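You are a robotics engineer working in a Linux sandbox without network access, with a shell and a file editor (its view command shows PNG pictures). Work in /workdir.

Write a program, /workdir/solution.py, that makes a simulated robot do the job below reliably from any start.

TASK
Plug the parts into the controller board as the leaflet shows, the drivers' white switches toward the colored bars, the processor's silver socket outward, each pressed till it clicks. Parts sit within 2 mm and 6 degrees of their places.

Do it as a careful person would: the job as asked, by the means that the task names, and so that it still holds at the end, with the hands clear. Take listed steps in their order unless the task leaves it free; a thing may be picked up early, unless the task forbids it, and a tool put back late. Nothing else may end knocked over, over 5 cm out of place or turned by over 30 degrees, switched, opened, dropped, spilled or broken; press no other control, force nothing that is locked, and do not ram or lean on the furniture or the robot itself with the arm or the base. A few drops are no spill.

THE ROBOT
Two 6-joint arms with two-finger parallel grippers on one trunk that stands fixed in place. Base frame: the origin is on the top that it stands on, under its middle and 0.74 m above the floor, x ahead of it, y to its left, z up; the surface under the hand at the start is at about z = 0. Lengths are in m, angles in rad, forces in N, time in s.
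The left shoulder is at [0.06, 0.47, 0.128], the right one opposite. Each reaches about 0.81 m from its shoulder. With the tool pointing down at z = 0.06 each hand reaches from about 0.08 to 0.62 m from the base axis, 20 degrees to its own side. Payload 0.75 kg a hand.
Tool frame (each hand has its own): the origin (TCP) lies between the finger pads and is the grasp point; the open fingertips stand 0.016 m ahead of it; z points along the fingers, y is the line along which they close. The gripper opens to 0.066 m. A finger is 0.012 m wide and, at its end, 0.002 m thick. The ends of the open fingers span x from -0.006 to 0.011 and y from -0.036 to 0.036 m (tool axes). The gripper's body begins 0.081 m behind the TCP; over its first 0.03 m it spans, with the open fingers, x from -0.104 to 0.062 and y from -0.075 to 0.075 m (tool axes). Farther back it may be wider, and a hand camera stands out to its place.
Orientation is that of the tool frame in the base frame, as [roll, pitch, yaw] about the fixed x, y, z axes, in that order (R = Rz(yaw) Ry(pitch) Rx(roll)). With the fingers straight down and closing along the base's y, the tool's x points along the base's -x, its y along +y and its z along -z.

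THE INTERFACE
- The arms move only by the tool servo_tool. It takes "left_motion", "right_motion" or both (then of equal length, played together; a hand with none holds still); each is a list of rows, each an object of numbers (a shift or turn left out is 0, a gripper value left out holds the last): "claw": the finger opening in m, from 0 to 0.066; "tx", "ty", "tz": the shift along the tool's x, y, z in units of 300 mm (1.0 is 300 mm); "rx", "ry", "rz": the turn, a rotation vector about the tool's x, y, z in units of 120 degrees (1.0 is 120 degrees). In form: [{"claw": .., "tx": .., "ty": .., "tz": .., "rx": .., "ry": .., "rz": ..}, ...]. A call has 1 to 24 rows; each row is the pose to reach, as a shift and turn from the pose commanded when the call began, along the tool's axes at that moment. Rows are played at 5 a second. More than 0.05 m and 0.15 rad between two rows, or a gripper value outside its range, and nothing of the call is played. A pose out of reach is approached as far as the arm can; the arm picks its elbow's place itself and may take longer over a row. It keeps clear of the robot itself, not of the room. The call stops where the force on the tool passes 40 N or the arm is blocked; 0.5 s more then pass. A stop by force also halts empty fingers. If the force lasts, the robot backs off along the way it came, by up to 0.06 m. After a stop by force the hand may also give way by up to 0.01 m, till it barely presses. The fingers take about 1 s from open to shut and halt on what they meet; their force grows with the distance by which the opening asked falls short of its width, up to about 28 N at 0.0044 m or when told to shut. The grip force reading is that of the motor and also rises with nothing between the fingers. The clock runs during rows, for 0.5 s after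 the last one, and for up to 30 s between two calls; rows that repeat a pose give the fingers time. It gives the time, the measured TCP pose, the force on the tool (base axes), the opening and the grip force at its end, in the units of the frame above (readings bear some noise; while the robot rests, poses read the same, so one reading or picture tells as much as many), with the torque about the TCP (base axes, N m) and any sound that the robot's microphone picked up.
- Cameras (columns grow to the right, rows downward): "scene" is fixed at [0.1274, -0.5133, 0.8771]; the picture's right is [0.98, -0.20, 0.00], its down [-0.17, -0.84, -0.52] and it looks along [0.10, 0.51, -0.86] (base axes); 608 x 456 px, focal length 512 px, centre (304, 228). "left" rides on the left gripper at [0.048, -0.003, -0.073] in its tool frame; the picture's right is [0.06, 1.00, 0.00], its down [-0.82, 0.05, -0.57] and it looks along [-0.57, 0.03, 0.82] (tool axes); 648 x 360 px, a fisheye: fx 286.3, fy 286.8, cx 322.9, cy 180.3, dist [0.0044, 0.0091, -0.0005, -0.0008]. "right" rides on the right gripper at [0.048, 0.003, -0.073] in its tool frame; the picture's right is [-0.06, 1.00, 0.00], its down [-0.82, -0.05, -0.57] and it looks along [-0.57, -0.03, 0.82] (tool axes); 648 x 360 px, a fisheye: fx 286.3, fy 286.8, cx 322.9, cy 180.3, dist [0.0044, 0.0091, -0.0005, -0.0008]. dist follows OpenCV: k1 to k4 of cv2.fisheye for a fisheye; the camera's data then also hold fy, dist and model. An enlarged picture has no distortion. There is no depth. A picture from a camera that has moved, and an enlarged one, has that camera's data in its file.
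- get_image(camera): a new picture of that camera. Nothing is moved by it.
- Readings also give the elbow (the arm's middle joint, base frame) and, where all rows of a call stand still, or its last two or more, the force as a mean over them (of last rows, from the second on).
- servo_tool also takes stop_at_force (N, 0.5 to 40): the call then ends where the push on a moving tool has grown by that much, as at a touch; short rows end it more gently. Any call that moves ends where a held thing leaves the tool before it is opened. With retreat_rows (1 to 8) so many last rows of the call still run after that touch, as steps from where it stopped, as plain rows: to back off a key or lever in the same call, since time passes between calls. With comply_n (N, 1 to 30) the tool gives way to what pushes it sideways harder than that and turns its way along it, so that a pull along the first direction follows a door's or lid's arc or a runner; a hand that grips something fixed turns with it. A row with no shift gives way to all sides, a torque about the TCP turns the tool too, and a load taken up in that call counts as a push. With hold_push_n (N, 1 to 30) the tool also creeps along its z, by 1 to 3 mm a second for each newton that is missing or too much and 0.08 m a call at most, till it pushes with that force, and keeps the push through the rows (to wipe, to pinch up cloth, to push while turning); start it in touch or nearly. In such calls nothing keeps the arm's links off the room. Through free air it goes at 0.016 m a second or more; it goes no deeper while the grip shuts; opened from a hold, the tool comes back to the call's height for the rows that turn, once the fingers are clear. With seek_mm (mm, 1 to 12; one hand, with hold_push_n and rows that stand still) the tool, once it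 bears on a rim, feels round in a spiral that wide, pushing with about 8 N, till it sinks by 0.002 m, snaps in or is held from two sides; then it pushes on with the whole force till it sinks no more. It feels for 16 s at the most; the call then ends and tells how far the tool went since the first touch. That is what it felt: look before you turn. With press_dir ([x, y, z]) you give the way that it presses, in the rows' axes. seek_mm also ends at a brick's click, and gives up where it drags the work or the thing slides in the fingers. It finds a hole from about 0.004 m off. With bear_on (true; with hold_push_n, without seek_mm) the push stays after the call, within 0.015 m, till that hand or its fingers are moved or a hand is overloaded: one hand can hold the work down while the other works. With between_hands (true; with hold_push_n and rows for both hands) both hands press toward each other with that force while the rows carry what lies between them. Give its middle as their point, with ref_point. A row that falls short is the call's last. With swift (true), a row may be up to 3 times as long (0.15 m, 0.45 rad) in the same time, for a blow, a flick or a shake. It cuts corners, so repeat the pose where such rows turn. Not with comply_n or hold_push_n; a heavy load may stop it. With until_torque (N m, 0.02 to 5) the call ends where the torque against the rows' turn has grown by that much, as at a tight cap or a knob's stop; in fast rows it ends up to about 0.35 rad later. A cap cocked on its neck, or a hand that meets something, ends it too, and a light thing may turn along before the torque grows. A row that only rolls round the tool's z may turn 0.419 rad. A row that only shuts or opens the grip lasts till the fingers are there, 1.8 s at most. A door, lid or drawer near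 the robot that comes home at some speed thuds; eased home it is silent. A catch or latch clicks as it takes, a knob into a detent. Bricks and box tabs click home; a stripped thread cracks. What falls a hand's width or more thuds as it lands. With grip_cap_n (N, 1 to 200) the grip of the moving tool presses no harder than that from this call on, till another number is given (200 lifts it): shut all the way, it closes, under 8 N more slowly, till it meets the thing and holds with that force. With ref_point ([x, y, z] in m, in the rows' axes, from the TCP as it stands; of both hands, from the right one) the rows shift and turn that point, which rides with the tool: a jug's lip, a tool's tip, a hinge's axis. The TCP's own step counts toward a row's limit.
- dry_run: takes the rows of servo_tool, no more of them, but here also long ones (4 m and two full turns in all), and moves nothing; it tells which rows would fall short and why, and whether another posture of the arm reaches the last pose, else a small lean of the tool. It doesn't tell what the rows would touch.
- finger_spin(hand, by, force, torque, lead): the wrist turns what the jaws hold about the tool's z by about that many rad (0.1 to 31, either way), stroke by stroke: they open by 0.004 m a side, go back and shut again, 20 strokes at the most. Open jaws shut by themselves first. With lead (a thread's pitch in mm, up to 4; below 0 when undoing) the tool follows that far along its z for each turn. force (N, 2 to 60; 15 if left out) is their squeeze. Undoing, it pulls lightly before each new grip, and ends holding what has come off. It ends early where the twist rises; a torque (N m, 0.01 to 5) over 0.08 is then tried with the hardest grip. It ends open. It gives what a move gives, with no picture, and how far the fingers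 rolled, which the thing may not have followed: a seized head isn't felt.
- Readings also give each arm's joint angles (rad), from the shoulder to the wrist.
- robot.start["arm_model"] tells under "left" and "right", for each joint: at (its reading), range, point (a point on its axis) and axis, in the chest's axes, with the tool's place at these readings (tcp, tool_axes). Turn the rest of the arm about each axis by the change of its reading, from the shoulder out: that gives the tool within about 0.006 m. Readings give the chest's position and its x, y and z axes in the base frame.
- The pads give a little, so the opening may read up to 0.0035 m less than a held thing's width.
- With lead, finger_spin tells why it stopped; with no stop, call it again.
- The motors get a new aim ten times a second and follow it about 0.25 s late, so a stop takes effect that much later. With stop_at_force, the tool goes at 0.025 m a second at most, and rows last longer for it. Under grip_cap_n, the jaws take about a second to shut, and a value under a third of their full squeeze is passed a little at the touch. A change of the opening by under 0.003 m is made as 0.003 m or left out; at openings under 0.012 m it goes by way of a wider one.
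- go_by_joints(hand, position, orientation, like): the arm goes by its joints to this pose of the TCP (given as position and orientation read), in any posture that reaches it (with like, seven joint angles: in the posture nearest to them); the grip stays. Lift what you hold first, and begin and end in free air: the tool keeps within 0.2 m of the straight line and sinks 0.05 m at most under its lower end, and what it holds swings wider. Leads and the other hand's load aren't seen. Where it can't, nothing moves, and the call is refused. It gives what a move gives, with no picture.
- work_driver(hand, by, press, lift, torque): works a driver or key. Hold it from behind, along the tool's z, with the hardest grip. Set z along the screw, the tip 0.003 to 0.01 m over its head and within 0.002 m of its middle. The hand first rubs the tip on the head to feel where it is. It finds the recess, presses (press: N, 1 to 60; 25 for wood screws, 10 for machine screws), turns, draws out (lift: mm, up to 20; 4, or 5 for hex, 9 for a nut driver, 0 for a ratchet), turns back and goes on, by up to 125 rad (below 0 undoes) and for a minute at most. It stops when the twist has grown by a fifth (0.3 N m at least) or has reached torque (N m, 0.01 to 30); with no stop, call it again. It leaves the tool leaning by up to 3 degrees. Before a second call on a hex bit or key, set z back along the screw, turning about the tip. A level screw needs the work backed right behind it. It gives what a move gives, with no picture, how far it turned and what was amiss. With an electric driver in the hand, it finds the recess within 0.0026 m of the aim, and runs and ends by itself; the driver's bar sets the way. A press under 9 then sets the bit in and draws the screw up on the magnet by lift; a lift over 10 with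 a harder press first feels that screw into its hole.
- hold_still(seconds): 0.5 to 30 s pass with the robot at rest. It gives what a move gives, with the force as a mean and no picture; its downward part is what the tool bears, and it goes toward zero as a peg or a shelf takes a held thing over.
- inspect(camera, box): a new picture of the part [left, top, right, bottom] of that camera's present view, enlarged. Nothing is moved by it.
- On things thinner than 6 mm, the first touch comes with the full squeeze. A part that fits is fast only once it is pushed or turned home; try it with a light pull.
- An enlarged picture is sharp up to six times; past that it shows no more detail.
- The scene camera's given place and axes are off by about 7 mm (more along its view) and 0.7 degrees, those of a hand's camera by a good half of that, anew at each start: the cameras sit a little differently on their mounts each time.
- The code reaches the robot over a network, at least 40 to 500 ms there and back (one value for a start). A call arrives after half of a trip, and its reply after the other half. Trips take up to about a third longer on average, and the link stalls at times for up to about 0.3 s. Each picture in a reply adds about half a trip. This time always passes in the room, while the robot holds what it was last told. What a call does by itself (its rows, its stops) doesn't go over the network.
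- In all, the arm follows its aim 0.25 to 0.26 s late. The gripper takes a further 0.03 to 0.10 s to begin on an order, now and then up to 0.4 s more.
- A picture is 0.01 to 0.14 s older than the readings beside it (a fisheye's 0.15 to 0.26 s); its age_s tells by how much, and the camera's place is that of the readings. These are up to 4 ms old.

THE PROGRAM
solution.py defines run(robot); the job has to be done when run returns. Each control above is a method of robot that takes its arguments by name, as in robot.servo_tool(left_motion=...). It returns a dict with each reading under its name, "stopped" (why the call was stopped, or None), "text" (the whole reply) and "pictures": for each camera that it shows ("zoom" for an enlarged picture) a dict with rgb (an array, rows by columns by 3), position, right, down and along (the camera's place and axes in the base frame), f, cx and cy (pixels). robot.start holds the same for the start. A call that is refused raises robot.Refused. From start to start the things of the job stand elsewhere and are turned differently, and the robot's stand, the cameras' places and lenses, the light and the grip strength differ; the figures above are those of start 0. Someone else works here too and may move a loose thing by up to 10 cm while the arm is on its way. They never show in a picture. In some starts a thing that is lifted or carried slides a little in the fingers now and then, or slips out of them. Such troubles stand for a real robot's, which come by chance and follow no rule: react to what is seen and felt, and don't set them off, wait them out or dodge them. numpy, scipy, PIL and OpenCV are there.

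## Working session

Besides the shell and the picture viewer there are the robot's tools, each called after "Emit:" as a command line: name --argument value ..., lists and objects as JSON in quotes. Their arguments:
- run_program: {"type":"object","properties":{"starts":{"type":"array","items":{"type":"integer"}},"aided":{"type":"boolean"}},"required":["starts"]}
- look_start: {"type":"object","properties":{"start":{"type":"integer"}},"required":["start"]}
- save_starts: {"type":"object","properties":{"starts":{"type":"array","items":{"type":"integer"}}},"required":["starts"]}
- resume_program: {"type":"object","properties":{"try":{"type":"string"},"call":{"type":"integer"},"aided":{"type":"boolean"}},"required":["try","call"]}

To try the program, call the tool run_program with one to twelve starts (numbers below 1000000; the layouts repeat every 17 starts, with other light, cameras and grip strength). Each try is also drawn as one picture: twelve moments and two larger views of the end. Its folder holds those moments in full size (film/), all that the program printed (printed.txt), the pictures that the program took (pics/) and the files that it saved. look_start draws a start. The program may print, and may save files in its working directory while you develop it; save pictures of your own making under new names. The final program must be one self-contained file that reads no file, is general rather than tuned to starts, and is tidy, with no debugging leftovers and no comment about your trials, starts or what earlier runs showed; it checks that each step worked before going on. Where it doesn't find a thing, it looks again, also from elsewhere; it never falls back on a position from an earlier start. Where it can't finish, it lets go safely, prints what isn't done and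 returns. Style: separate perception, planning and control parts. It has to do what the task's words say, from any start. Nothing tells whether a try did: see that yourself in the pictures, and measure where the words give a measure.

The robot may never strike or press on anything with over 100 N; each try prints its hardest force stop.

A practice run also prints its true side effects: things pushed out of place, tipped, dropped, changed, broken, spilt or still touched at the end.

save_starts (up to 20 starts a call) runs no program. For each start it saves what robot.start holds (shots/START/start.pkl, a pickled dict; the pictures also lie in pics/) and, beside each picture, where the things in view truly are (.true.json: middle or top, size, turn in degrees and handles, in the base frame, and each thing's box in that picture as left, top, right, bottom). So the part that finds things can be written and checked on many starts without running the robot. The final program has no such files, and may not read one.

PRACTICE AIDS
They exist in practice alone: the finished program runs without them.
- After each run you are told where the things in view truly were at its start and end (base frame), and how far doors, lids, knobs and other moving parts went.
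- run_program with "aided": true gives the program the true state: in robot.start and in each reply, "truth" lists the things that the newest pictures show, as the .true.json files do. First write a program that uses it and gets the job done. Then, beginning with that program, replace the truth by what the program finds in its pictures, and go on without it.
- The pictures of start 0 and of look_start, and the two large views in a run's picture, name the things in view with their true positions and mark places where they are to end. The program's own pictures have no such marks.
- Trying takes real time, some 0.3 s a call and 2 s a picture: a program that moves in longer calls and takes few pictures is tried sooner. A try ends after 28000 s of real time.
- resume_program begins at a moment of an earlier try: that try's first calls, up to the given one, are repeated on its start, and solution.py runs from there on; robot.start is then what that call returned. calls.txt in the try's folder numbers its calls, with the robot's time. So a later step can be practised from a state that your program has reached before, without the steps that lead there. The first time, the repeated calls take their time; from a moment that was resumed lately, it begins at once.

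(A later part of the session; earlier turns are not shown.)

```bash
cd /workdir; cat src/a_geom.py src/b_shape.py src/c_models.py
```

```text
import contextlib
import itertools
from dataclasses import dataclass, replace
from functools import lru_cache

import cv2
import numpy as np
from scipy.spatial import ConvexHull
from scipy.spatial.transform import Rotation

MM = 0.001
DEG = np.pi / 180
X, Y, Z = np.eye(3)


# ======================================================================================
# Geometry
# ======================================================================================

def turn(axis, angle=1.0):
    return cv2.Rodrigues(np.asarray(axis, float) * angle)[0]


def about_x(angle):
    cos, sin = np.cos(angle), np.sin(angle)
    return np.array([[1, 0, 0], [0, cos, -sin], [0, sin, cos]])


def about_y(angle):
    cos, sin = np.cos(angle), np.sin(angle)
    return np.array([[cos, 0, sin], [0, 1, 0], [-sin, 0, cos]])


def about_z(angle):
    cos, sin = np.cos(angle), np.sin(angle)
    return np.array([[cos, -sin, 0], [sin, cos, 0], [0, 0, 1]])


def turn_vector(rotation):
    return Rotation.from_matrix(rotation).as_rotvec()


def pose(position=(0, 0, 0), rotation=None):
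    matrix = np.eye(4)
    matrix[:3, 3] = position
    if rotation is not None:
        matrix[:3, :3] = rotation
    return matrix


def inverse(matrix):
    return pose(-matrix[:3, :3].T @ matrix[:3, 3], matrix[:3, :3].T)


def apply(matrix, points):
    return np.asarray(points) @ matrix[:3, :3].T + matrix[:3, 3]


def shifted(matrix, shift):
    return pose(matrix[:3, 3] + shift, matrix[:3, :3])


def nudged(matrix, step):
    """The pose after a shift and a turn about its own origin, both in the outer axes."""
    return pose(matrix[:3, 3] + step[:3], turn(step[3:]) @ matrix[:3, :3])


def step_between(start, goal):
    return np.r_[goal[:3, 3] - start[:3, 3], turn_vector(goal[:3, :3] @ start[:3, :3].T)]


def gap(start, goal):
    """Distance and angle between two poses."""
    step = step_between(start, goal)
    return np.linalg.norm(step[:3]), np.linalg.norm(step[3:])


def unit(vectors):
    return vectors / np.maximum(np.linalg.norm(vectors, axis=-1, keepdims=True), 1e-12)


def heading(vector):
    return np.arctan2(vector[1], vector[0])


def outward(*counts):
    """The whole-numbered points within these counts of the origin, the nearest first."""
    return sorted(itertools.product(*(range(-count, count + 1) for count in counts)), key=np.linalg.norm)


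def stiffness(shift_sigma, turn_sigma):
    """Information matrix of a pose that is known within these standard deviations."""
    return np.diag(1 / np.r_[np.ones(3) * shift_sigma, np.ones(3) * turn_sigma] ** 2)


def levelled(seen, rest):
    """The pose `rest` slid and turned on the table so as to lie nearest to `seen`."""
    relative = seen[:3, :3] @ rest[:3, :3].T
    yaw = np.arctan2(relative[1, 0] - relative[0, 1], relative[0, 0] + relative[1, 1])
    return pose((seen[0, 3], seen[1, 3], rest[2, 3]), turn(Z, yaw) @ rest[:3, :3])


# ======================================================================================
# Models: things made of coloured boxes
# ======================================================================================

COLOURS = {
    "table": (125, 170, 210), "green": (45, 175, 95), "pcb": (35, 85, 50), "black": (42, 42, 45),
    "white": (205, 205, 210), "steel": (150, 148, 145), "brass": (125, 100, 50), "blue": (8, 60, 160),
    "gold": (190, 135, 30), "red": (185, 35, 42), "yellow": (215, 190, 35), "sky": (55, 120, 220),
    "sand": (205, 165, 70), "plate": (185, 185, 195), "copper": (200, 165, 115),
}


def box(colour, x, y, z, size_x, size_y, bevel=0.0, disc=False):
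    """A box in mm: the middle of its footprint, its range of heights and its footprint's size.

    A box that is flat along one axis is a print on a face."""
    return ((x - size_x / 2, y - size_y / 2, z[0]), (x + size_x / 2, y + size_y / 2, z[-1]), colour, bevel, disc)


def row(count, pitch):
    return (np.arange(count) - (count - 1) / 2) * pitch


class Shape:
    """Boxes along the axes of one frame, with points sampled on their edges."""

    def __init__(self, boxes, spacing=0.8):
        self.boxes = boxes
        self.low = np.array([b[0] for b in boxes], float) * MM
        self.high = np.array([b[1] for b in boxes], float) * MM
        self.colour = np.array([COLOURS[b[2]] for b in boxes], float)
        self.bevel = np.array([b[3] for b in boxes]) * MM
        self.disc = np.array([b[4] for b in boxes])
        self.solid = (self.high - self.low).min(axis=1) > 0
        self.corners = np.array([c for i in np.flatnonzero(self.solid)
                                 for c in itertools.product(*zip(self.low[i], self.high[i]))])
        self.middle = (self.corners.min(axis=0) + self.corners.max(axis=0)) / 2
        self.radius = np.linalg.norm(self.corners - self.middle, axis=1).max()
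        samples = [(i, *edge) for i in range(len(boxes)) for edge in self._edges(i, spacing * MM)]
        self.owner = np.concatenate([np.full(len(share), i) for i, share, _ in samples])
        self.share = np.concatenate([share for _, share, _ in samples])
        self.tangent = np.concatenate([np.broadcast_to(tangent, share.shape) for _, share, tangent in samples])
        self.points = self.low[self.owner] + self.share * (self.high - self.low)[self.owner]

    def _edges(self, index, spacing):
        """Each edge's samples as shares of the box's size, with the edge's direction."""
        size = self.high[index] - self.low[index]
        if self.disc[index]:
            angle = np.linspace(0, 2 * np.pi, max(16, int(np.pi * size[0] / spacing)), endpoint=False)
            cos, sin, one = np.cos(angle), np.sin(angle), np.ones_like(angle)
            yield np.c_[(1 + cos) / 2, (1 + sin) / 2, one], np.c_[-sin, cos, 0 * one]
            return
        for axis in np.flatnonzero(size > 0.9 * MM):
            stride = spacing * max(1.0, size[axis] / (40 * spacing))
            count = max(1, int(round(size[axis] / stride)) - 1)
            others = [k for k in range(3) if k != axis]
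            for ends in itertools.product(*[(0, 1) if size[k] > 0 else (0,) for k in others]):
                share = np.empty((count, 3))
                share[:, axis] = np.arange(1, count + 1) / (count + 1)
                share[:, others] = ends
                yield share, np.eye(3)[axis]

    def cast(self, origin, rays, prints=False):
        """For each ray: how far along it the first box lies, which box (-1: none) and which face axis."""
        rays = np.where(np.abs(rays) < 1e-9, 1e-9, rays)
        reach = np.full(len(rays), np.inf)
        which = np.full(len(rays), -1)
        face = np.zeros(len(rays), int)
        ray_x, ray_y, ray_z = 1 / rays.T
        for i in np.flatnonzero(self.solid | prints):
            pad = 0 if self.solid[i] else 0.02 * MM * (1 + i / len(self.solid))
            low, high = self.low[i] - pad - origin, self.high[i] + pad - origin
            ends = [(low[k] * r, high[k] * r) for k, r in enumerate((ray_x, ray_y, ray_z))]
            entry = [np.minimum(a, b) for a, b in ends]
            near = np.maximum(np.maximum(entry[0], entry[1]), entry[2])
            far = np.minimum(np.minimum(np.maximum(*ends[0]), np.maximum(*ends[1])), np.maximum(*ends[2]))
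            hit = np.flatnonzero((near <= far) & (near > 0) & (near < reach))
            if self.disc[i]:
                radial = (near[hit, None] * rays[hit] - (low + high) / 2)[:, :2]
                hit = hit[np.linalg.norm(radial, axis=1) < (high[0] - low[0]) / 2]
            reach[hit], which[hit] = near[hit], i
            face[hit] = np.argmax([e[hit] for e in entry], axis=0)
        return reach, which, face

    def holds(self, points):
        return np.any(np.all((points[:, None] > self.low) & (points[:, None] < self.high), axis=2))

    def outline_points(self, eye):
        """The edge samples, moved onto the rounded edges as they show from this eye point."""
        out = np.where((self.share == 0) | (self.share == 1), 2 * self.share - 1, 0)
        across = unit(np.cross(self.tangent, self.points - eye))
        across *= np.where(np.sum(across * out, axis=1) < 0, -1, 1)[:, None]
        is_outline = np.all(across * out >= -1e-9, axis=1)
        normal = np.where(is_outline[:, None], across, unit(out))
        return self.points + self.bevel[self.owner, None] * (normal - out)


class Wedges:
    """Dark tapered bars, each given by the corners of its two ends. Only their outline counts as an edge."""

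    def __init__(self, bars, sampled=1.0):
        self.planes = [ConvexHull(np.vstack(bar)).equations for bar in bars]
        self.solid = np.ones(len(bars), bool)
        self.colour = np.full((len(bars), 3), 30.0)
        lines = []
        for i, (tip, base) in enumerate(bars):
            for k in range(4):
                lines += [(i, tip[k], tip[k - 1], 10), (i, tip[k], tip[k] + sampled * (base[k] - tip[k]), 40)]
        self.owner = np.concatenate([np.full(count, i) for i, _, _, count in lines])
        self.points = np.concatenate([np.linspace(a, b, count + 2)[1:-1] for _, a, b, count in lines])
        self.tangent = np.concatenate([np.tile(unit(b - a), (count, 1)) for _, a, b, count in lines])

    def cast(self, origin, rays, prints=False):
        reach, which = np.full(len(rays), np.inf), np.full(len(rays), -1)
        for i, planes in enumerate(self.planes):
            slope = rays @ planes[:, :3].T
            along = -(planes[:, :3] @ origin + planes[:, 3]) / np.where(slope == 0, 1e-12, slope)
            near, far = np.where(slope < 0, along, -np.inf).max(axis=1), np.where(slope < 0, np.inf, along).min(axis=1)
            hit = (near <= far) & (near > 0) & (near < reach)
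            reach[hit], which[hit] = near[hit], i
        return reach, which, np.zeros(len(rays), int)

    def outline_points(self, eye):
        return self.points


def pin_rows(count, half_gap, along_x):
    """Two header strips with their pins, under a small circuit board."""
    boxes = []
    for side in (-half_gap, half_gap):
        parts = [("black", 0, (6, 8.5), 2.54 * count, 2.5)] + [("brass", at, (0, 6), 0.8, 0.8) for at in row(count, 2.54)]
        for colour, at, z, length, width in parts:
            boxes.append(box(colour, at, side, z, length, width) if along_x else box(colour, side, at, z, width, length))
    return boxes


def block_boxes():
    boxes = [box("green", 0, 0, (7.8, 21.7), 21, 13.9, 0.8), box("green", 0, 0, (0, 7.8), 18.9, 9.8, 0.6)]
    for x in row(4, 5.08):
        boxes += [box("steel", x, 0, (21.7,), 3.7, 3.7, disc=True), box("black", x, 0, (21.7,), 0.66, 3)]
        boxes += [box("black", x, y, (11.3, 16.4), 3.4, 0) for y in (-6.95, 6.95)]
    return boxes


def driver_boxes(colour, top):
    return ([box("black", 0, 0, (8.5, 10.1), 24, 32), box(colour, 0, 4.5, (10.1, 12.7), 18.1, 21),
             box("white", 0, -12.05, (10.1, 14.1), 12.1, 6.05, 0.4)]
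            + [box(colour, x, 4.5, (12.7, top), 1.5, 21) for x in row(6, 3.32)]
            + [box("black", x, -12.05, (14.1,), 1.65, 1.65) for x in row(3, 3.5)] + pin_rows(10, 10.16, False))


def processor_boxes():
    return [box("red", 0, 0, (8.5, 10.1), 62, 19.7), box("steel", -20.55, 0, (10.1, 23.5), 21, 15.9, 0.4),
            box("black", 4, 0, (10.1, 11.3), 12, 12), box("black", 18.5, 0, (10.1, 10.9), 5.7, 5.7),
            box("white", 26, 0, (10.1, 12.2), 4.1, 4.1)] + pin_rows(22, 7.62, True)


def relay_boxes():
    return ([box("black", 0, 0, (10.1, 35.9), 25.9, 25.8, 1.0), box("white", 0, 0, (35.9,), 18.3, 8.2)]
            + [box("steel", x, y, (0, 10.1), 0.8, 6.4) for x in (-8, 8) for y in (-6, 6)])


def fuse_boxes(colour):
    return ([box(colour, 0, 0, (6.6, 16.9), 18, 4.6, 0.6), box(colour, 0, 0, (16.9, 19.1), 19.1, 5.2, 0.6)]
            + [box("steel", x, 0, (0, 6.6), 5.3, 0.7) for x in (-4.7, 4.7)]
            + [box("white", x, 0, (19.1,), 1.8, 1.8, disc=True) for x in (-6.5, 6.5)])


PLATE_TOP, PCB_TOP = 3, 12.6
COLUMNS = row(6, 42)


def board_boxes(contacts=True):
    """The board's frame: x from J1 to J6, y toward the motor sockets, z up from the table."""
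    level = (PCB_TOP,)
    boxes = [box("plate", 0, 0, (0, PLATE_TOP), 294, 184), box("pcb", 0, 0, (PCB_TOP - 1.6, PCB_TOP), 269.8, 159.8)]
    boxes += [box("white", x, y, (PCB_TOP + 1.2,), 5.6, 5.6, disc=True) for x in (-129, 0, 129) for y in (-74, 74)]

    def socket(x, y, size, height, holes, hole_size):
        boxes.append(box("black", x, y, (PCB_TOP, PCB_TOP + height), *size))
        if contacts:
            boxes.extend(box("brass", x + a, y + b, (PCB_TOP + height,), *hole_size) for a, b in holes)

    for number, x in enumerate(COLUMNS):
        boxes += [box("sky" if number < 3 else "sand", x, -13, level, 24.15, 4.15),
                  box("white", x, 8, (PCB_TOP + 5.3,), 6.5, 6.5, disc=True)]
        for side in (-1, 1):
            wall = (PCB_TOP, PCB_TOP + 9)
            boxes += [box("green", x, 58 + side * 6.47, wall, 24.2, 2.3), box("green", x + side * 10.95, 58, wall, 2.3, 15.24)]
            socket(x + side * 10.16, 8, (5.6, 28.2), 8.5, [(0, b) for b in row(10, 2.54)], (1.8, 1.8))
    for side in (-1, 1):
        socket(-80, -48 + side * 7.62, (58.7, 5.6), 8.5, [(a, 0) for a in row(22, 2.54)], (1.8, 1.8))
        socket(100 + side * 8, -48, (5.6, 23), 11, [(0, -6), (0, 6)], (2, 7.5))
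    for x, colour in ((0, "red"), (44, "yellow")):
        socket(x, -48, (19.2, 5.6), 9, [(-4.7, 0), (4.7, 0)], (6.4, 2))
        boxes.append(box(colour, x, -57, level, 20.15, 5.15))
    return boxes


BOARD = Shape(board_boxes(), spacing=1.5)
PLAIN_BOARD = Shape(board_boxes(contacts=False), spacing=3)

FINGERTIP = np.array([3.5, 0, 16]) * MM


def finger_section(opening, side, back):
    """The corners of a finger's cross-section, this far behind its tip, in the tool's frame."""
    low_x, high_x = -1.5 * MM - 0.373 * back, 8.56 * MM + 0.188 * back
    inner, outer = opening / 2 - 0.12 * MM + 0.103 * back, opening / 2 + 1.33 * MM + 0.456 * back
    return np.array([(x, side * y, FINGERTIP[2] - back)
                     for x, y in ((low_x, inner), (high_x, inner), (high_x, outer), (low_x, outer))])


def fingers(opening, length=0.04):
    """Both fingers. They toe in, so it is their tips that hold a thing."""
    return Wedges([[finger_section(opening, side, back) for back in (0, length)] for side in (-1, 1)], sampled=0.85)


def resting_poses(shape, symmetric):
    """The ways in which a thing can lie on a table, the steadiest first."""
    weights = np.prod(shape.high - shape.low, axis=1)
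    centre = weights @ (shape.low + shape.high) / 2 / weights.sum()
    rests = []
    for *normal, offset in np.unique(ConvexHull(shape.corners).equations.round(5), axis=0):
        rotation = Rotation.align_vectors([-Z], [normal])[0].as_matrix()
        rest = pose(-offset * Z, rotation)
        corners, middle = apply(rest, shape.corners), apply(rest, centre)
        sole = cv2.convexHull(np.float32(corners[corners[:, 2] < 0.02 * MM, :2] / MM))
        steadiness = cv2.pointPolygonTest(sole, tuple(middle[:2] / MM), True) * MM / middle[2]
        twins = [np.array(normal), np.array(normal) * ((-1, -1, 1) if symmetric else 1)]
        if steadiness > 0.12 and all(-other[2, :3] @ twin < 0.99 for _, other in rests for twin in twins):
            rests.append((steadiness, rest))
    return [rest for _, rest in sorted(rests, key=lambda entry: -entry[0])]


class Kind:
    """A sort of part. Its frame has z up from the tips of its pins, and x and y as on the board."""

    def __init__(self, name, boxes, colour, symmetric, mouth, stroke):
        self.name, self.shape, self.colour = name, Shape(boxes, 0.5 if "fuse" in name else 0.8), colour
        self.symmetric = symmetric        # whether it also fits its socket turned by half a turn
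        self.mouth = mouth * MM           # the socket's height over the circuit board
        self.stroke = stroke * MM         # how far the part goes into the socket
        self.rests = resting_poses(self.shape, symmetric)
        self.usual_rest = self.rests[0] if "fuse" in name else np.eye(4)


BLOCK = Kind("terminal block", block_boxes(), "green", True, 9, 7)
BLUE_DRIVER = Kind("blue driver", driver_boxes("blue", 27.1), "blue", False, 8.5, 6)
GOLD_DRIVER = Kind("gold driver", driver_boxes("gold", 22.1), "gold", False, 8.5, 6)
PROCESSOR = Kind("processor", processor_boxes(), "red", False, 8.5, 6)
RED_FUSE = Kind("red fuse", fuse_boxes("red"), "red", True, 9, 6)
YELLOW_FUSE = Kind("yellow fuse", fuse_boxes("yellow"), "yellow", True, 9, 6)
RELAY = Kind("relay", relay_boxes(), "black", True, 11, 9.5)
KINDS = [BLOCK, BLUE_DRIVER, GOLD_DRIVER, PROCESSOR, RED_FUSE, YELLOW_FUSE, RELAY]


@dataclass(frozen=True, eq=False)
class Slot:
    name: str
    kind: Kind
    x: float
    y: float

    def seat(self, height=0.0):
        """The part's pose on the board, this far above being home."""
        return pose((self.x * MM, self.y * MM, PCB_TOP * MM + self.kind.mouth - self.kind.stroke + height))


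LEAFLET_STEPS = [
    [Slot(f"MOTOR {n + 1}", BLOCK, x, 58) for n, x in enumerate(COLUMNS)],
    [Slot(f"J{n + 1}", BLUE_DRIVER, COLUMNS[n], 8) for n in range(3)],
    [Slot(f"J{n + 1}", GOLD_DRIVER, COLUMNS[n], 8) for n in range(3, 6)],
    [Slot("the processor's socket", PROCESSOR, -80, -48)],
    [Slot("10 A", RED_FUSE, 0, -48), Slot("20 A", YELLOW_FUSE, 44, -48)],
    [Slot("the relay's socket", RELAY, 100, -48)],
]
```

```bash
cd /workdir; cat src/d_fit.py src/e_match.py src/n_eyes.py
```

```text
# ======================================================================================
# Perception: pictures and fitting a model to their edges
# ======================================================================================

class Picture:
    """A picture with its lens. Points and rays are in the camera's own axes."""

    def __init__(self, data):
        self.rgb = np.asarray(data["rgb"])
        self.height, self.width = self.rgb.shape[:2]
        self.focal = np.array([data["f"], data.get("fy", data["f"])], float)
        self.centre = np.array([data["cx"], data["cy"]], float) - 0.5
        self.fisheye = np.asarray(data["dist"], float) if data.get("model") == "fisheye" else None
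        self.stated_pose = pose(data["position"], Rotation.from_matrix(
            np.c_[data["right"], data["down"], data["along"]]).as_matrix())
        self.smooth = cv2.GaussianBlur(self.rgb.astype(np.float32), (0, 0), 0.8)

    def _bend(self, angle):
        return angle * (1 + sum(k * angle ** (2 * n + 2) for n, k in enumerate(self.fisheye)))

    def project(self, points):
        points = np.asarray(points, float)
        if self.fisheye is None:
            return self.centre + self.focal * points[..., :2] / np.maximum(points[..., 2:], 1e-6)
        side = np.maximum(np.linalg.norm(points[..., :2], axis=-1, keepdims=True), 1e-9)
        return self.centre + self.focal * points[..., :2] * self._bend(np.arctan2(side, points[..., 2:])) / side

    def rays(self, pixels):
        flat = (np.asarray(pixels, float) - self.centre) / self.focal
        if self.fisheye is None:
            return np.concatenate([flat, np.ones_like(flat[..., :1])], axis=-1)
        bent = np.maximum(np.linalg.norm(flat, axis=-1, keepdims=True), 1e-9)
        angle = bent
        for _ in range(4):
            angle = angle - (self._bend(angle) - bent)
        return np.concatenate([flat / bent * np.sin(angle), np.cos(angle)], axis=-1)

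    def shows(self, pixels, border=0):
        inside = np.all((pixels >= border) & (pixels <= np.array([self.width, self.height]) - 1 - border), axis=-1)
        if self.fisheye is not None:
            inside &= np.linalg.norm(pixels - self.centre, axis=-1) < 0.48 * self.width - border
        return inside

    def sample(self, pixels):
        pixels = pixels.astype(np.float32)
        return cv2.remap(self.smooth, pixels[..., 0], pixels[..., 1], cv2.INTER_LINEAR, borderMode=cv2.BORDER_REPLICATE)


def hidden_by(occluders, points):
    """Which of these points (camera axes) lie behind one of the (shape, pose in the camera) pairs."""
    hidden = np.zeros(len(points), bool)
    for shape, placed in occluders:
        hidden |= shape.cast(inverse(placed)[:3, 3], points @ placed[:3, :3])[0] < 1
    return hidden


class Edges:
    """The model's visible edge samples at one pose, each with the picture's edges found across it."""

    CANDIDATES = 4

    def __init__(self, picture, shape, placed, search, occluders=(), backdrop=None):
        self.picture = picture
        eye = inverse(placed)[:3, 3]
        points = shape.outline_points(eye)
        seen = apply(placed, points)
        index = np.flatnonzero((seen[:, 2] > 0.01) & picture.shows(picture.project(seen), 4))
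        index = index[shape.cast(eye, shape.points[index] - eye)[0] > 1 - 0.15 * MM / np.linalg.norm(seen[index], axis=1)]
        index = index[~hidden_by(occluders, seen[index])]
        expected, real = self._contrast(shape, index, eye, backdrop)
        self.index, self.expected = index[real], expected[real]
        self.points = points[self.index]
        self.printed = ~shape.solid[shape.owner[self.index]]
        self.pixels = picture.project(seen[self.index])
        ahead = picture.project(apply(placed, self.points + 0.1 * MM * shape.tangent[self.index]))
        along = unit(ahead - self.pixels)
        self.normals = np.c_[along[:, 1], -along[:, 0]]
        self.offsets, self.strength = self._search(along, search)

    def _contrast(self, shape, index, eye, backdrop):
        """The change of colour expected across each sample (zero: any), and whether it is an edge at all."""
        rays = shape.points[index] - eye
        aside = unit(np.cross(shape.tangent[index], rays)) * 0.2 * MM
        sides = [shape.cast(eye, rays + sign * aside, prints=True) for sign in (-1, 1)]
        (reach_a, box_a, face_a), (reach_b, box_b, face_b) = sides
        palette = np.vstack([shape.colour, backdrop if backdrop is not None else np.full(3, np.nan)])
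        change = np.nan_to_num(np.log(palette[box_b] + 20) - np.log(palette[box_a] + 20))
        size = np.linalg.norm(change, axis=1)
        jump = np.abs(np.minimum(reach_a, 9) - np.minimum(reach_b, 9)) * np.linalg.norm(rays, axis=1) > 2 * MM
        real = (size > 0) | ((box_a < 0) != (box_b < 0)) | ((box_a >= 0) & ((face_a != face_b) | jump))
        flush = (face_a == face_b) & ~jump
        return unit(change) * ((size > 1.2) | (flush & (size > 0.4)))[:, None], real

    def _search(self, along, search):
        if not len(along):
            return np.zeros((2, 0, self.CANDIDATES))
        steps = np.arange(-search - 2, search + 3, dtype=float)
        line = self.pixels[:, None] + steps[:, None] * self.normals[:, None]
        profile = sum(self.picture.sample(line + k * along[:, None]) for k in (-1.2, 0, 1.2)) / 3
        slope = (profile[:, 2:] - profile[:, :-2]) / np.sqrt(profile.mean(axis=(1, 2)) + 15)[:, None, None]
        response = np.where(self.expected.any(axis=1)[:, None], np.einsum("nsc,nc->ns", slope, self.expected),
                            np.linalg.norm(slope, axis=2))
        before, peak, after = response[:, :-2], response[:, 1:-1], response[:, 2:]
        is_peak = (peak > before) & (peak >= after) & (peak > 0) & self.picture.shows(line[:, 2:-2])
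        offsets = steps[2:-2] + np.clip((after - before) / np.maximum(2 * (2 * peak - before - after), 1e-6), -0.5, 0.5)
        strength = is_peak * peak ** 3 / (np.abs(peak) ** 3 + 1.0)
        best = np.argsort(-strength * np.exp(-0.3 * (offsets / search) ** 2), axis=1)[:, :self.CANDIDATES]
        return np.take_along_axis(offsets, best, 1), np.take_along_axis(strength, best, 1)

    def moved(self, seen):
        """How far the samples have gone across their edges, if they now lie at these camera points."""
        return np.sum((self.picture.project(seen) - self.pixels) * self.normals, axis=-1)

    def pull(self, moved, sigma):
        """For each sample: how far off the picture's edge lies, and the trust in that."""
        miss = self.offsets - moved[:, None]
        weight = self.strength * np.exp(-0.5 * (miss / sigma) ** 2)
        total = weight.sum(axis=1)
        return (weight * miss).sum(axis=1) / (total + 1e-9), total / (total + 0.25)


@dataclass
class Fit:
    pose: np.ndarray          # the model's frame in the camera's axes
    support: float            # the share of its visible edges that the picture bears out
    count: int
    information: np.ndarray   # about the model's origin, in the camera's axes


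def best_of(*fits):
    return max(fits, key=lambda fit: fit.support)


def first_good(fits, enough):
    """The first of these fits that is good enough, or else the best."""
    best = None
    for fit in fits:
        best = best_of(fit, best or fit)
        if best.support > enough:
            break
    return best


def fit_pose(picture, shape, guess, reach, prior=None, occluders=(), backdrop=None):
    """Moves a model from a guess that is right within about `reach` pixels onto the picture's edges."""
    prior = stiffness(0.03, 0.3) if prior is None else prior
    placed, support, count, information = guess, 0.0, 0, np.zeros((6, 6))
    sigma = max(reach / 2, 1.5)
    while True:
        edges = Edges(picture, shape, placed, int(np.ceil(2.5 * sigma)) + 1, occluders, backdrop)
        count = len(edges.points)
        if count < 20:
            return Fit(placed, 0.0, count, information)
        base = apply(placed, edges.points)
        slopes = np.stack([edges.moved(apply(nudged(placed, step), edges.points)) - edges.moved(base)
                           for step in np.eye(6) * 1e-5], axis=1) / 1e-5
        last = sigma <= 1.5
        for width in np.geomspace(sigma, 0.8 if last else sigma / 2.2, 10):
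            miss, trust = edges.pull(edges.moved(apply(placed, edges.points)), width)
            information = (slopes.T * trust) @ slopes / (2 * width) ** 2
            push = (slopes.T * trust) @ miss / (2 * width) ** 2 + prior @ step_between(placed, guess)
            placed = nudged(placed, np.linalg.solve(information + prior, push))
        if last:
            miss = edges.offsets - edges.moved(apply(placed, edges.points))[:, None]
            support = float(np.mean(np.max(edges.strength * np.exp(-0.5 * (miss / 1.2) ** 2), axis=1)))
            return Fit(placed, support, count, information)
        sigma = max(sigma / 2.2, 1.5)


# ======================================================================================
# Perception: finding a model by its colours
# ======================================================================================

SHADES = {"table": (0.33, 1.35), "black": (0.1, 3.2), "white": (0.55, 1.3), "steel": (0.4, 1.6), "plate": (0.45, 1.4),
          "pcb": (0.35, 1.5), "brass": (0.4, 1.3)}
GLOSSY_SHADES, MOST_GLOSS = (0.25, 1.4), 140


def table_gain(picture):
    """Channel gains that give the table its model colour, or None where too little of it shows."""
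    rgb = picture.smooth[::4, ::4].reshape(-1, 3) + 1
    red, green, blue = rgb.T
    table = (blue > 70) & (blue > 1.13 * red) & (blue > 1.02 * green) & (green > 1.04 * red) & (red > 0.3 * blue)
    if table.mean() < 0.04:
        return None
    tint = np.median(rgb[table] / green[table, None], axis=0)
    return np.array(COLOURS["table"]) / (tint * np.percentile(green[table], 70))


def colour_cost(rgb, name):
    """How badly each pixel suits a material in any shade and gloss that it can take: 0 to 1."""
    colour = np.array(COLOURS[name], np.float32)
    noise = 9 + 0.13 * rgb.max(axis=-1)
    if name not in SHADES:
        tint = colour - colour.mean()
        gloss = rgb.mean(axis=-1) - np.clip(rgb @ tint / (tint @ tint), *GLOSSY_SHADES) * colour.mean()
        rgb = rgb - np.clip(gloss, 0, MOST_GLOSS)[..., None]
    shade = np.clip(rgb @ colour / (colour @ colour), *SHADES.get(name, GLOSSY_SHADES))
    miss = np.sum((rgb - shade[..., None] * colour) ** 2, axis=-1) / noise ** 2
    return (miss / (1 + miss)).astype(np.float32)


class PlanView:
    """A picture laid out on a level plane, as seen from above."""

    def __init__(self, picture, camera, gain, middle, half_size, cell, occluders=()):
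        self.eye, self.cell = camera[:3, 3], cell
        steps = np.arange(-int(half_size / cell), int(half_size / cell) + 1) * cell
        self.grid = np.asarray(middle, float) + steps[None, :, None] * X + steps[:, None, None] * Y
        seen = apply(inverse(camera), self.grid)
        pixels = picture.project(seen)
        self.valid = picture.shows(pixels, 1) & (seen[..., 2] > 0.01)
        self.valid[self.valid] = ~hidden_by(occluders, seen[self.valid])
        self.rgb = picture.sample(pixels) * np.asarray(gain, np.float32)
        self.table_cost = colour_cost(self.rgb, "table")
        self._merits = {}

    def merit(self, name):
        """Per cell, how much better this material explains it than the table does."""
        if name not in self._merits:
            self._merits[name] = (self.table_cost - colour_cost(self.rgb, name)) * self.valid
        return self._merits[name]

    def _cell_of(self, points):
        level = self.grid[0, 0, 2]
        flat = self.eye + (points - self.eye) * (level - self.eye[2]) / np.minimum(points[:, 2:] - self.eye[2], -0.005)
        return (flat - self.grid[0, 0])[:, :2] / self.cell

    def match(self, shape, placed, slide):
        """Slides the model by up to `slide` from a pose. Gives the area that it explains at best, and the pose."""
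        cells, reach = self._cell_of(apply(placed, shape.corners)), int(slide / self.cell)
        size = len(self.grid)
        low = np.clip(np.floor(cells.min(axis=0)).astype(int), reach, size - reach - 2)
        high = np.clip(np.ceil(cells.max(axis=0)).astype(int) + 1, low + 1, size - reach)
        window = self.grid[low[1]:high[1], low[0]:high[0]]
        rays = (window.reshape(-1, 3) - self.eye) @ placed[:3, :3]
        which = shape.cast(apply(inverse(placed), self.eye), rays, prints=True)[1].reshape(window.shape[:2])
        names = np.array([b[2] for b in shape.boxes] + [""])[which]
        score = np.zeros((2 * reach + 1,) * 2, np.float32)
        for name in set(names.ravel()) - {""}:
            region = self.merit(name)[low[1] - reach:high[1] + reach, low[0] - reach:high[0] + reach]
            score += cv2.matchTemplate(region, (names == name).astype(np.float32), cv2.TM_CCORR)
        down, across = np.unravel_index(score.argmax(), score.shape)
        return score.max() * self.cell ** 2, shifted(placed, np.array([across - reach, down - reach, 0]) * self.cell)


# ======================================================================================
# Control: looking
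# ======================================================================================

class Eyes:
    """Takes the hands' pictures and keeps the calibration and the scene up to date with them."""

    GOOD_BOARD_FIT, SURE_BOARD_FIT = 0.57, 0.7

    def __init__(self, link):
        self.link, start = link, link.readings
        self.lenses = {side: Picture(start["pictures"][side]) for side in SIDES}
        chains = {side: Chain(start["arm_model"][side], np.array(start["chest position"])) for side in SIDES}
        mounts = {side: inverse(link.tool_reading(side)) @ self.lenses[side].stated_pose for side in SIDES}
        self.calibration = Calibration(chains, mounts)
        self.scene = Scene(self.calibration)
        self.gains = {side: np.ones(3) for side in SIDES}
        for side in SIDES:
            self._learn_mount(side)

    def _learn_mount(self, side):
        """Places a camera on its hand by where it shows the open fingers."""
        stated, model = inverse(self.calibration.mounts[side]), fingers(self.link.readings[f"{side}_width"])
        fits = [fit_pose(self.lenses[side], model, shifted(stated, np.array([across, down, 0]) * MM), 10,
                         stiffness(0.005, 0.4 * DEG), backdrop=TABLE_COLOUR) for across in (-4, 0, 4) for down in (-5, 0, 5)]
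        self.calibration.learn(side, None, best_of(*fits), "fingers")

    def _angles(self, side):
        return self.calibration.chains[side].angles(self.link.tool_reading(side))

    def view_of(self, side, picture):
        gain = table_gain(picture)
        self.gains[side] = self.gains[side] if gain is None else gain
        return View(self.calibration, side, self._angles(side), self.link.readings[f"{side}_width"], picture, self.gains[side])

    def _zoom(self, side, corners):
        lens = self.lenses[side]
        corners = np.clip(corners, 0, (lens.width, lens.height)).astype(int)
        reply = self.link.call("inspect", camera=side, box=corners.ravel().tolist())
        return self.view_of(side, Picture(reply["pictures"]["zoom"]))

    def wide(self, side):
        """The upper middle of the fisheye's view, which the fingers leave free."""
        lens = self.lenses[side]
        return self._zoom(side, np.array([[0.25, 0], [0.75, 0.5]]) * (lens.width, lens.height))

    def close(self, side, point, radius):
        seen, lens = apply(inverse(self.calibration.camera(side, self._angles(side))), point), self.lenses[side]
        half = min(radius / np.linalg.norm(seen) * lens.focal[0], 150)
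        middle = np.clip(lens.project(seen), 40, (lens.width - 40, lens.height - 40))
        return self._zoom(side, np.array([middle - half, middle + half]))

    def find_board(self, view, around):
        """Searches a picture for the board, widely about a point, and places it roughly. Tells whether it is there."""
        fit = search_board(view, around, 0.2, np.arange(0, 360, 6) * DEG)
        if not self._bears_out(fit, 800):
            return False
        if self.scene.board is None:
            self.calibration.board = levelled(view.camera @ fit.pose, np.eye(4))
        rough = Fit(fit.pose, fit.support, fit.count, stiffness(0.005, 2.5 * DEG))
        self.calibration.learn(view.side, view.angles, rough, "board")
        return True

    def see_board(self, view, solids=()):
        """The board's fit to a picture, or None."""
        board = self.scene.board
        solids = self.scene.placed_solids() + [part.solid for part in self.scene.loose] + list(solids)
        fit = fit_board(view, board, 0.003, solids)
        if fit.count > 150 and fit.support < self.SURE_BOARD_FIT:
            fit = best_of(fit, fit_board(view, board, 0.008, solids))
        if fit.count > 800 and fit.support < self.SURE_BOARD_FIT:
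            yaws = heading(board[:, 0]) + np.arange(-9, 10, 3) * DEG
            fit = best_of(fit, search_board(view, board[:3, 3], 0.06, yaws, solids))
        sure = fit.support > self.SURE_BOARD_FIT and fit.count > 800
        surprise = self.calibration.surprise(view.side, view.angles, fit)
        if not sure and (not self._bears_out(fit) or surprise > 40):
            return None
        if surprise > 100 and self.calibration.board_sightings(view.side) > 8:
            note(what="BOARDMOVED", d=step_between(board, view.camera @ fit.pose), s=surprise)  # DEV
            self.calibration.move_board(levelled(view.camera @ fit.pose, np.eye(4)))
        self.calibration.learn(view.side, view.angles, fit, "board")
        return fit

    def _bears_out(self, fit, least_count=150):
        return fit.support > self.GOOD_BOARD_FIT and fit.count > least_count

    def see_load(self, side, load):
        """Finds how a part lies in the fingers, where it may have slid or turned. Gives the board's pose in that picture."""
        shape, to_camera = load.kind.shape, inverse(self.calibration.mounts[side])
        placed = self.calibration.tool(side, self._angles(side)) @ load.pose
        view = self.close(side, apply(placed, shape.middle * (1, 1, 0.5)), shape.radius + 0.022)
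        reach = view.reach_for(1.5 * MM, placed[:3, 3])

        def fit_from(x, z, tilt):
            guess = pose(FINGERTIP + np.array([x, 0, z]) * 3 * MM, about_y(tilt * 12 * DEG)) @ shifted(load.pose, -FINGERTIP)
            depth_sigma = 1.5 if x or z or tilt else 0.4
            return fit_pose(view.picture, shape, to_camera @ guess, reach, stiffness(np.array([3, 3, depth_sigma]) * MM, 0.1), view.occluders())

        fit = first_good(itertools.starmap(fit_from, outward(3, 2, 2)), max(0.65, load.support - 0.05))
        note(what="held", sup=fit.support, d=step_between(load.pose, inverse(to_camera) @ fit.pose))  # DEV
        if fit.support < 0.5:
            raise Unseen(f"the {load.kind.name} does not show as expected in the fingers")
        board = self.see_board(view, [(shape, view.camera @ fit.pose)])
        note(what="board", sup=board.support if board else 0, b=step_between(self.scene.board, view.camera @ board.pose) if board else np.zeros(6))  # DEV
        load.pose, load.support = self.calibration.mounts[side] @ fit.pose, fit.support
        return view.camera @ board.pose if board else self.scene.board

    def see_in_socket(self, side, slot):
        """The pose on the board of the part that was left in a slot, or None if it does not show there."""
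        shape, left = slot.kind.shape, self.scene.placed[slot]
        view = self.close(side, apply(self.scene.board @ left, shape.middle), shape.radius + 0.025)
        board = self.see_board(view)
        board = view.camera @ board.pose if board else self.scene.board
        occluders = view.occluders([(PLAIN_BOARD, board)] + self.scene.placed_solids(without=slot))
        halfway = shifted(nearest_seat(slot, left), slot.kind.stroke / 2 * Z)
        guesses = [left] + [shifted(halfway, np.array(steps) * 3 * MM) for steps in outward(2, 2, 1)]
        reach = view.reach_for(2 * MM, apply(board, left[:3, 3]))
        fit = first_good((fit_pose(view.picture, shape, inverse(view.camera) @ board @ guess, reach, stiffness(0.003, 0.1), occluders)
                          for guess in guesses), 0.62 if slot in self.scene.clicked else 0.75)
        seen = inverse(board) @ view.camera @ fit.pose
        note(what="socket", sup=fit.support, click=slot in self.scene.clicked, d=step_between(nearest_seat(slot, left), seen))  # DEV
        return seen if fit.support > 0.55 else None

    def survey(self, side, any_way_up=False):
        view = self.wide(side)
        self.see_board(view)
        self.scene.take_in(view, any_way_up)
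        return view
```

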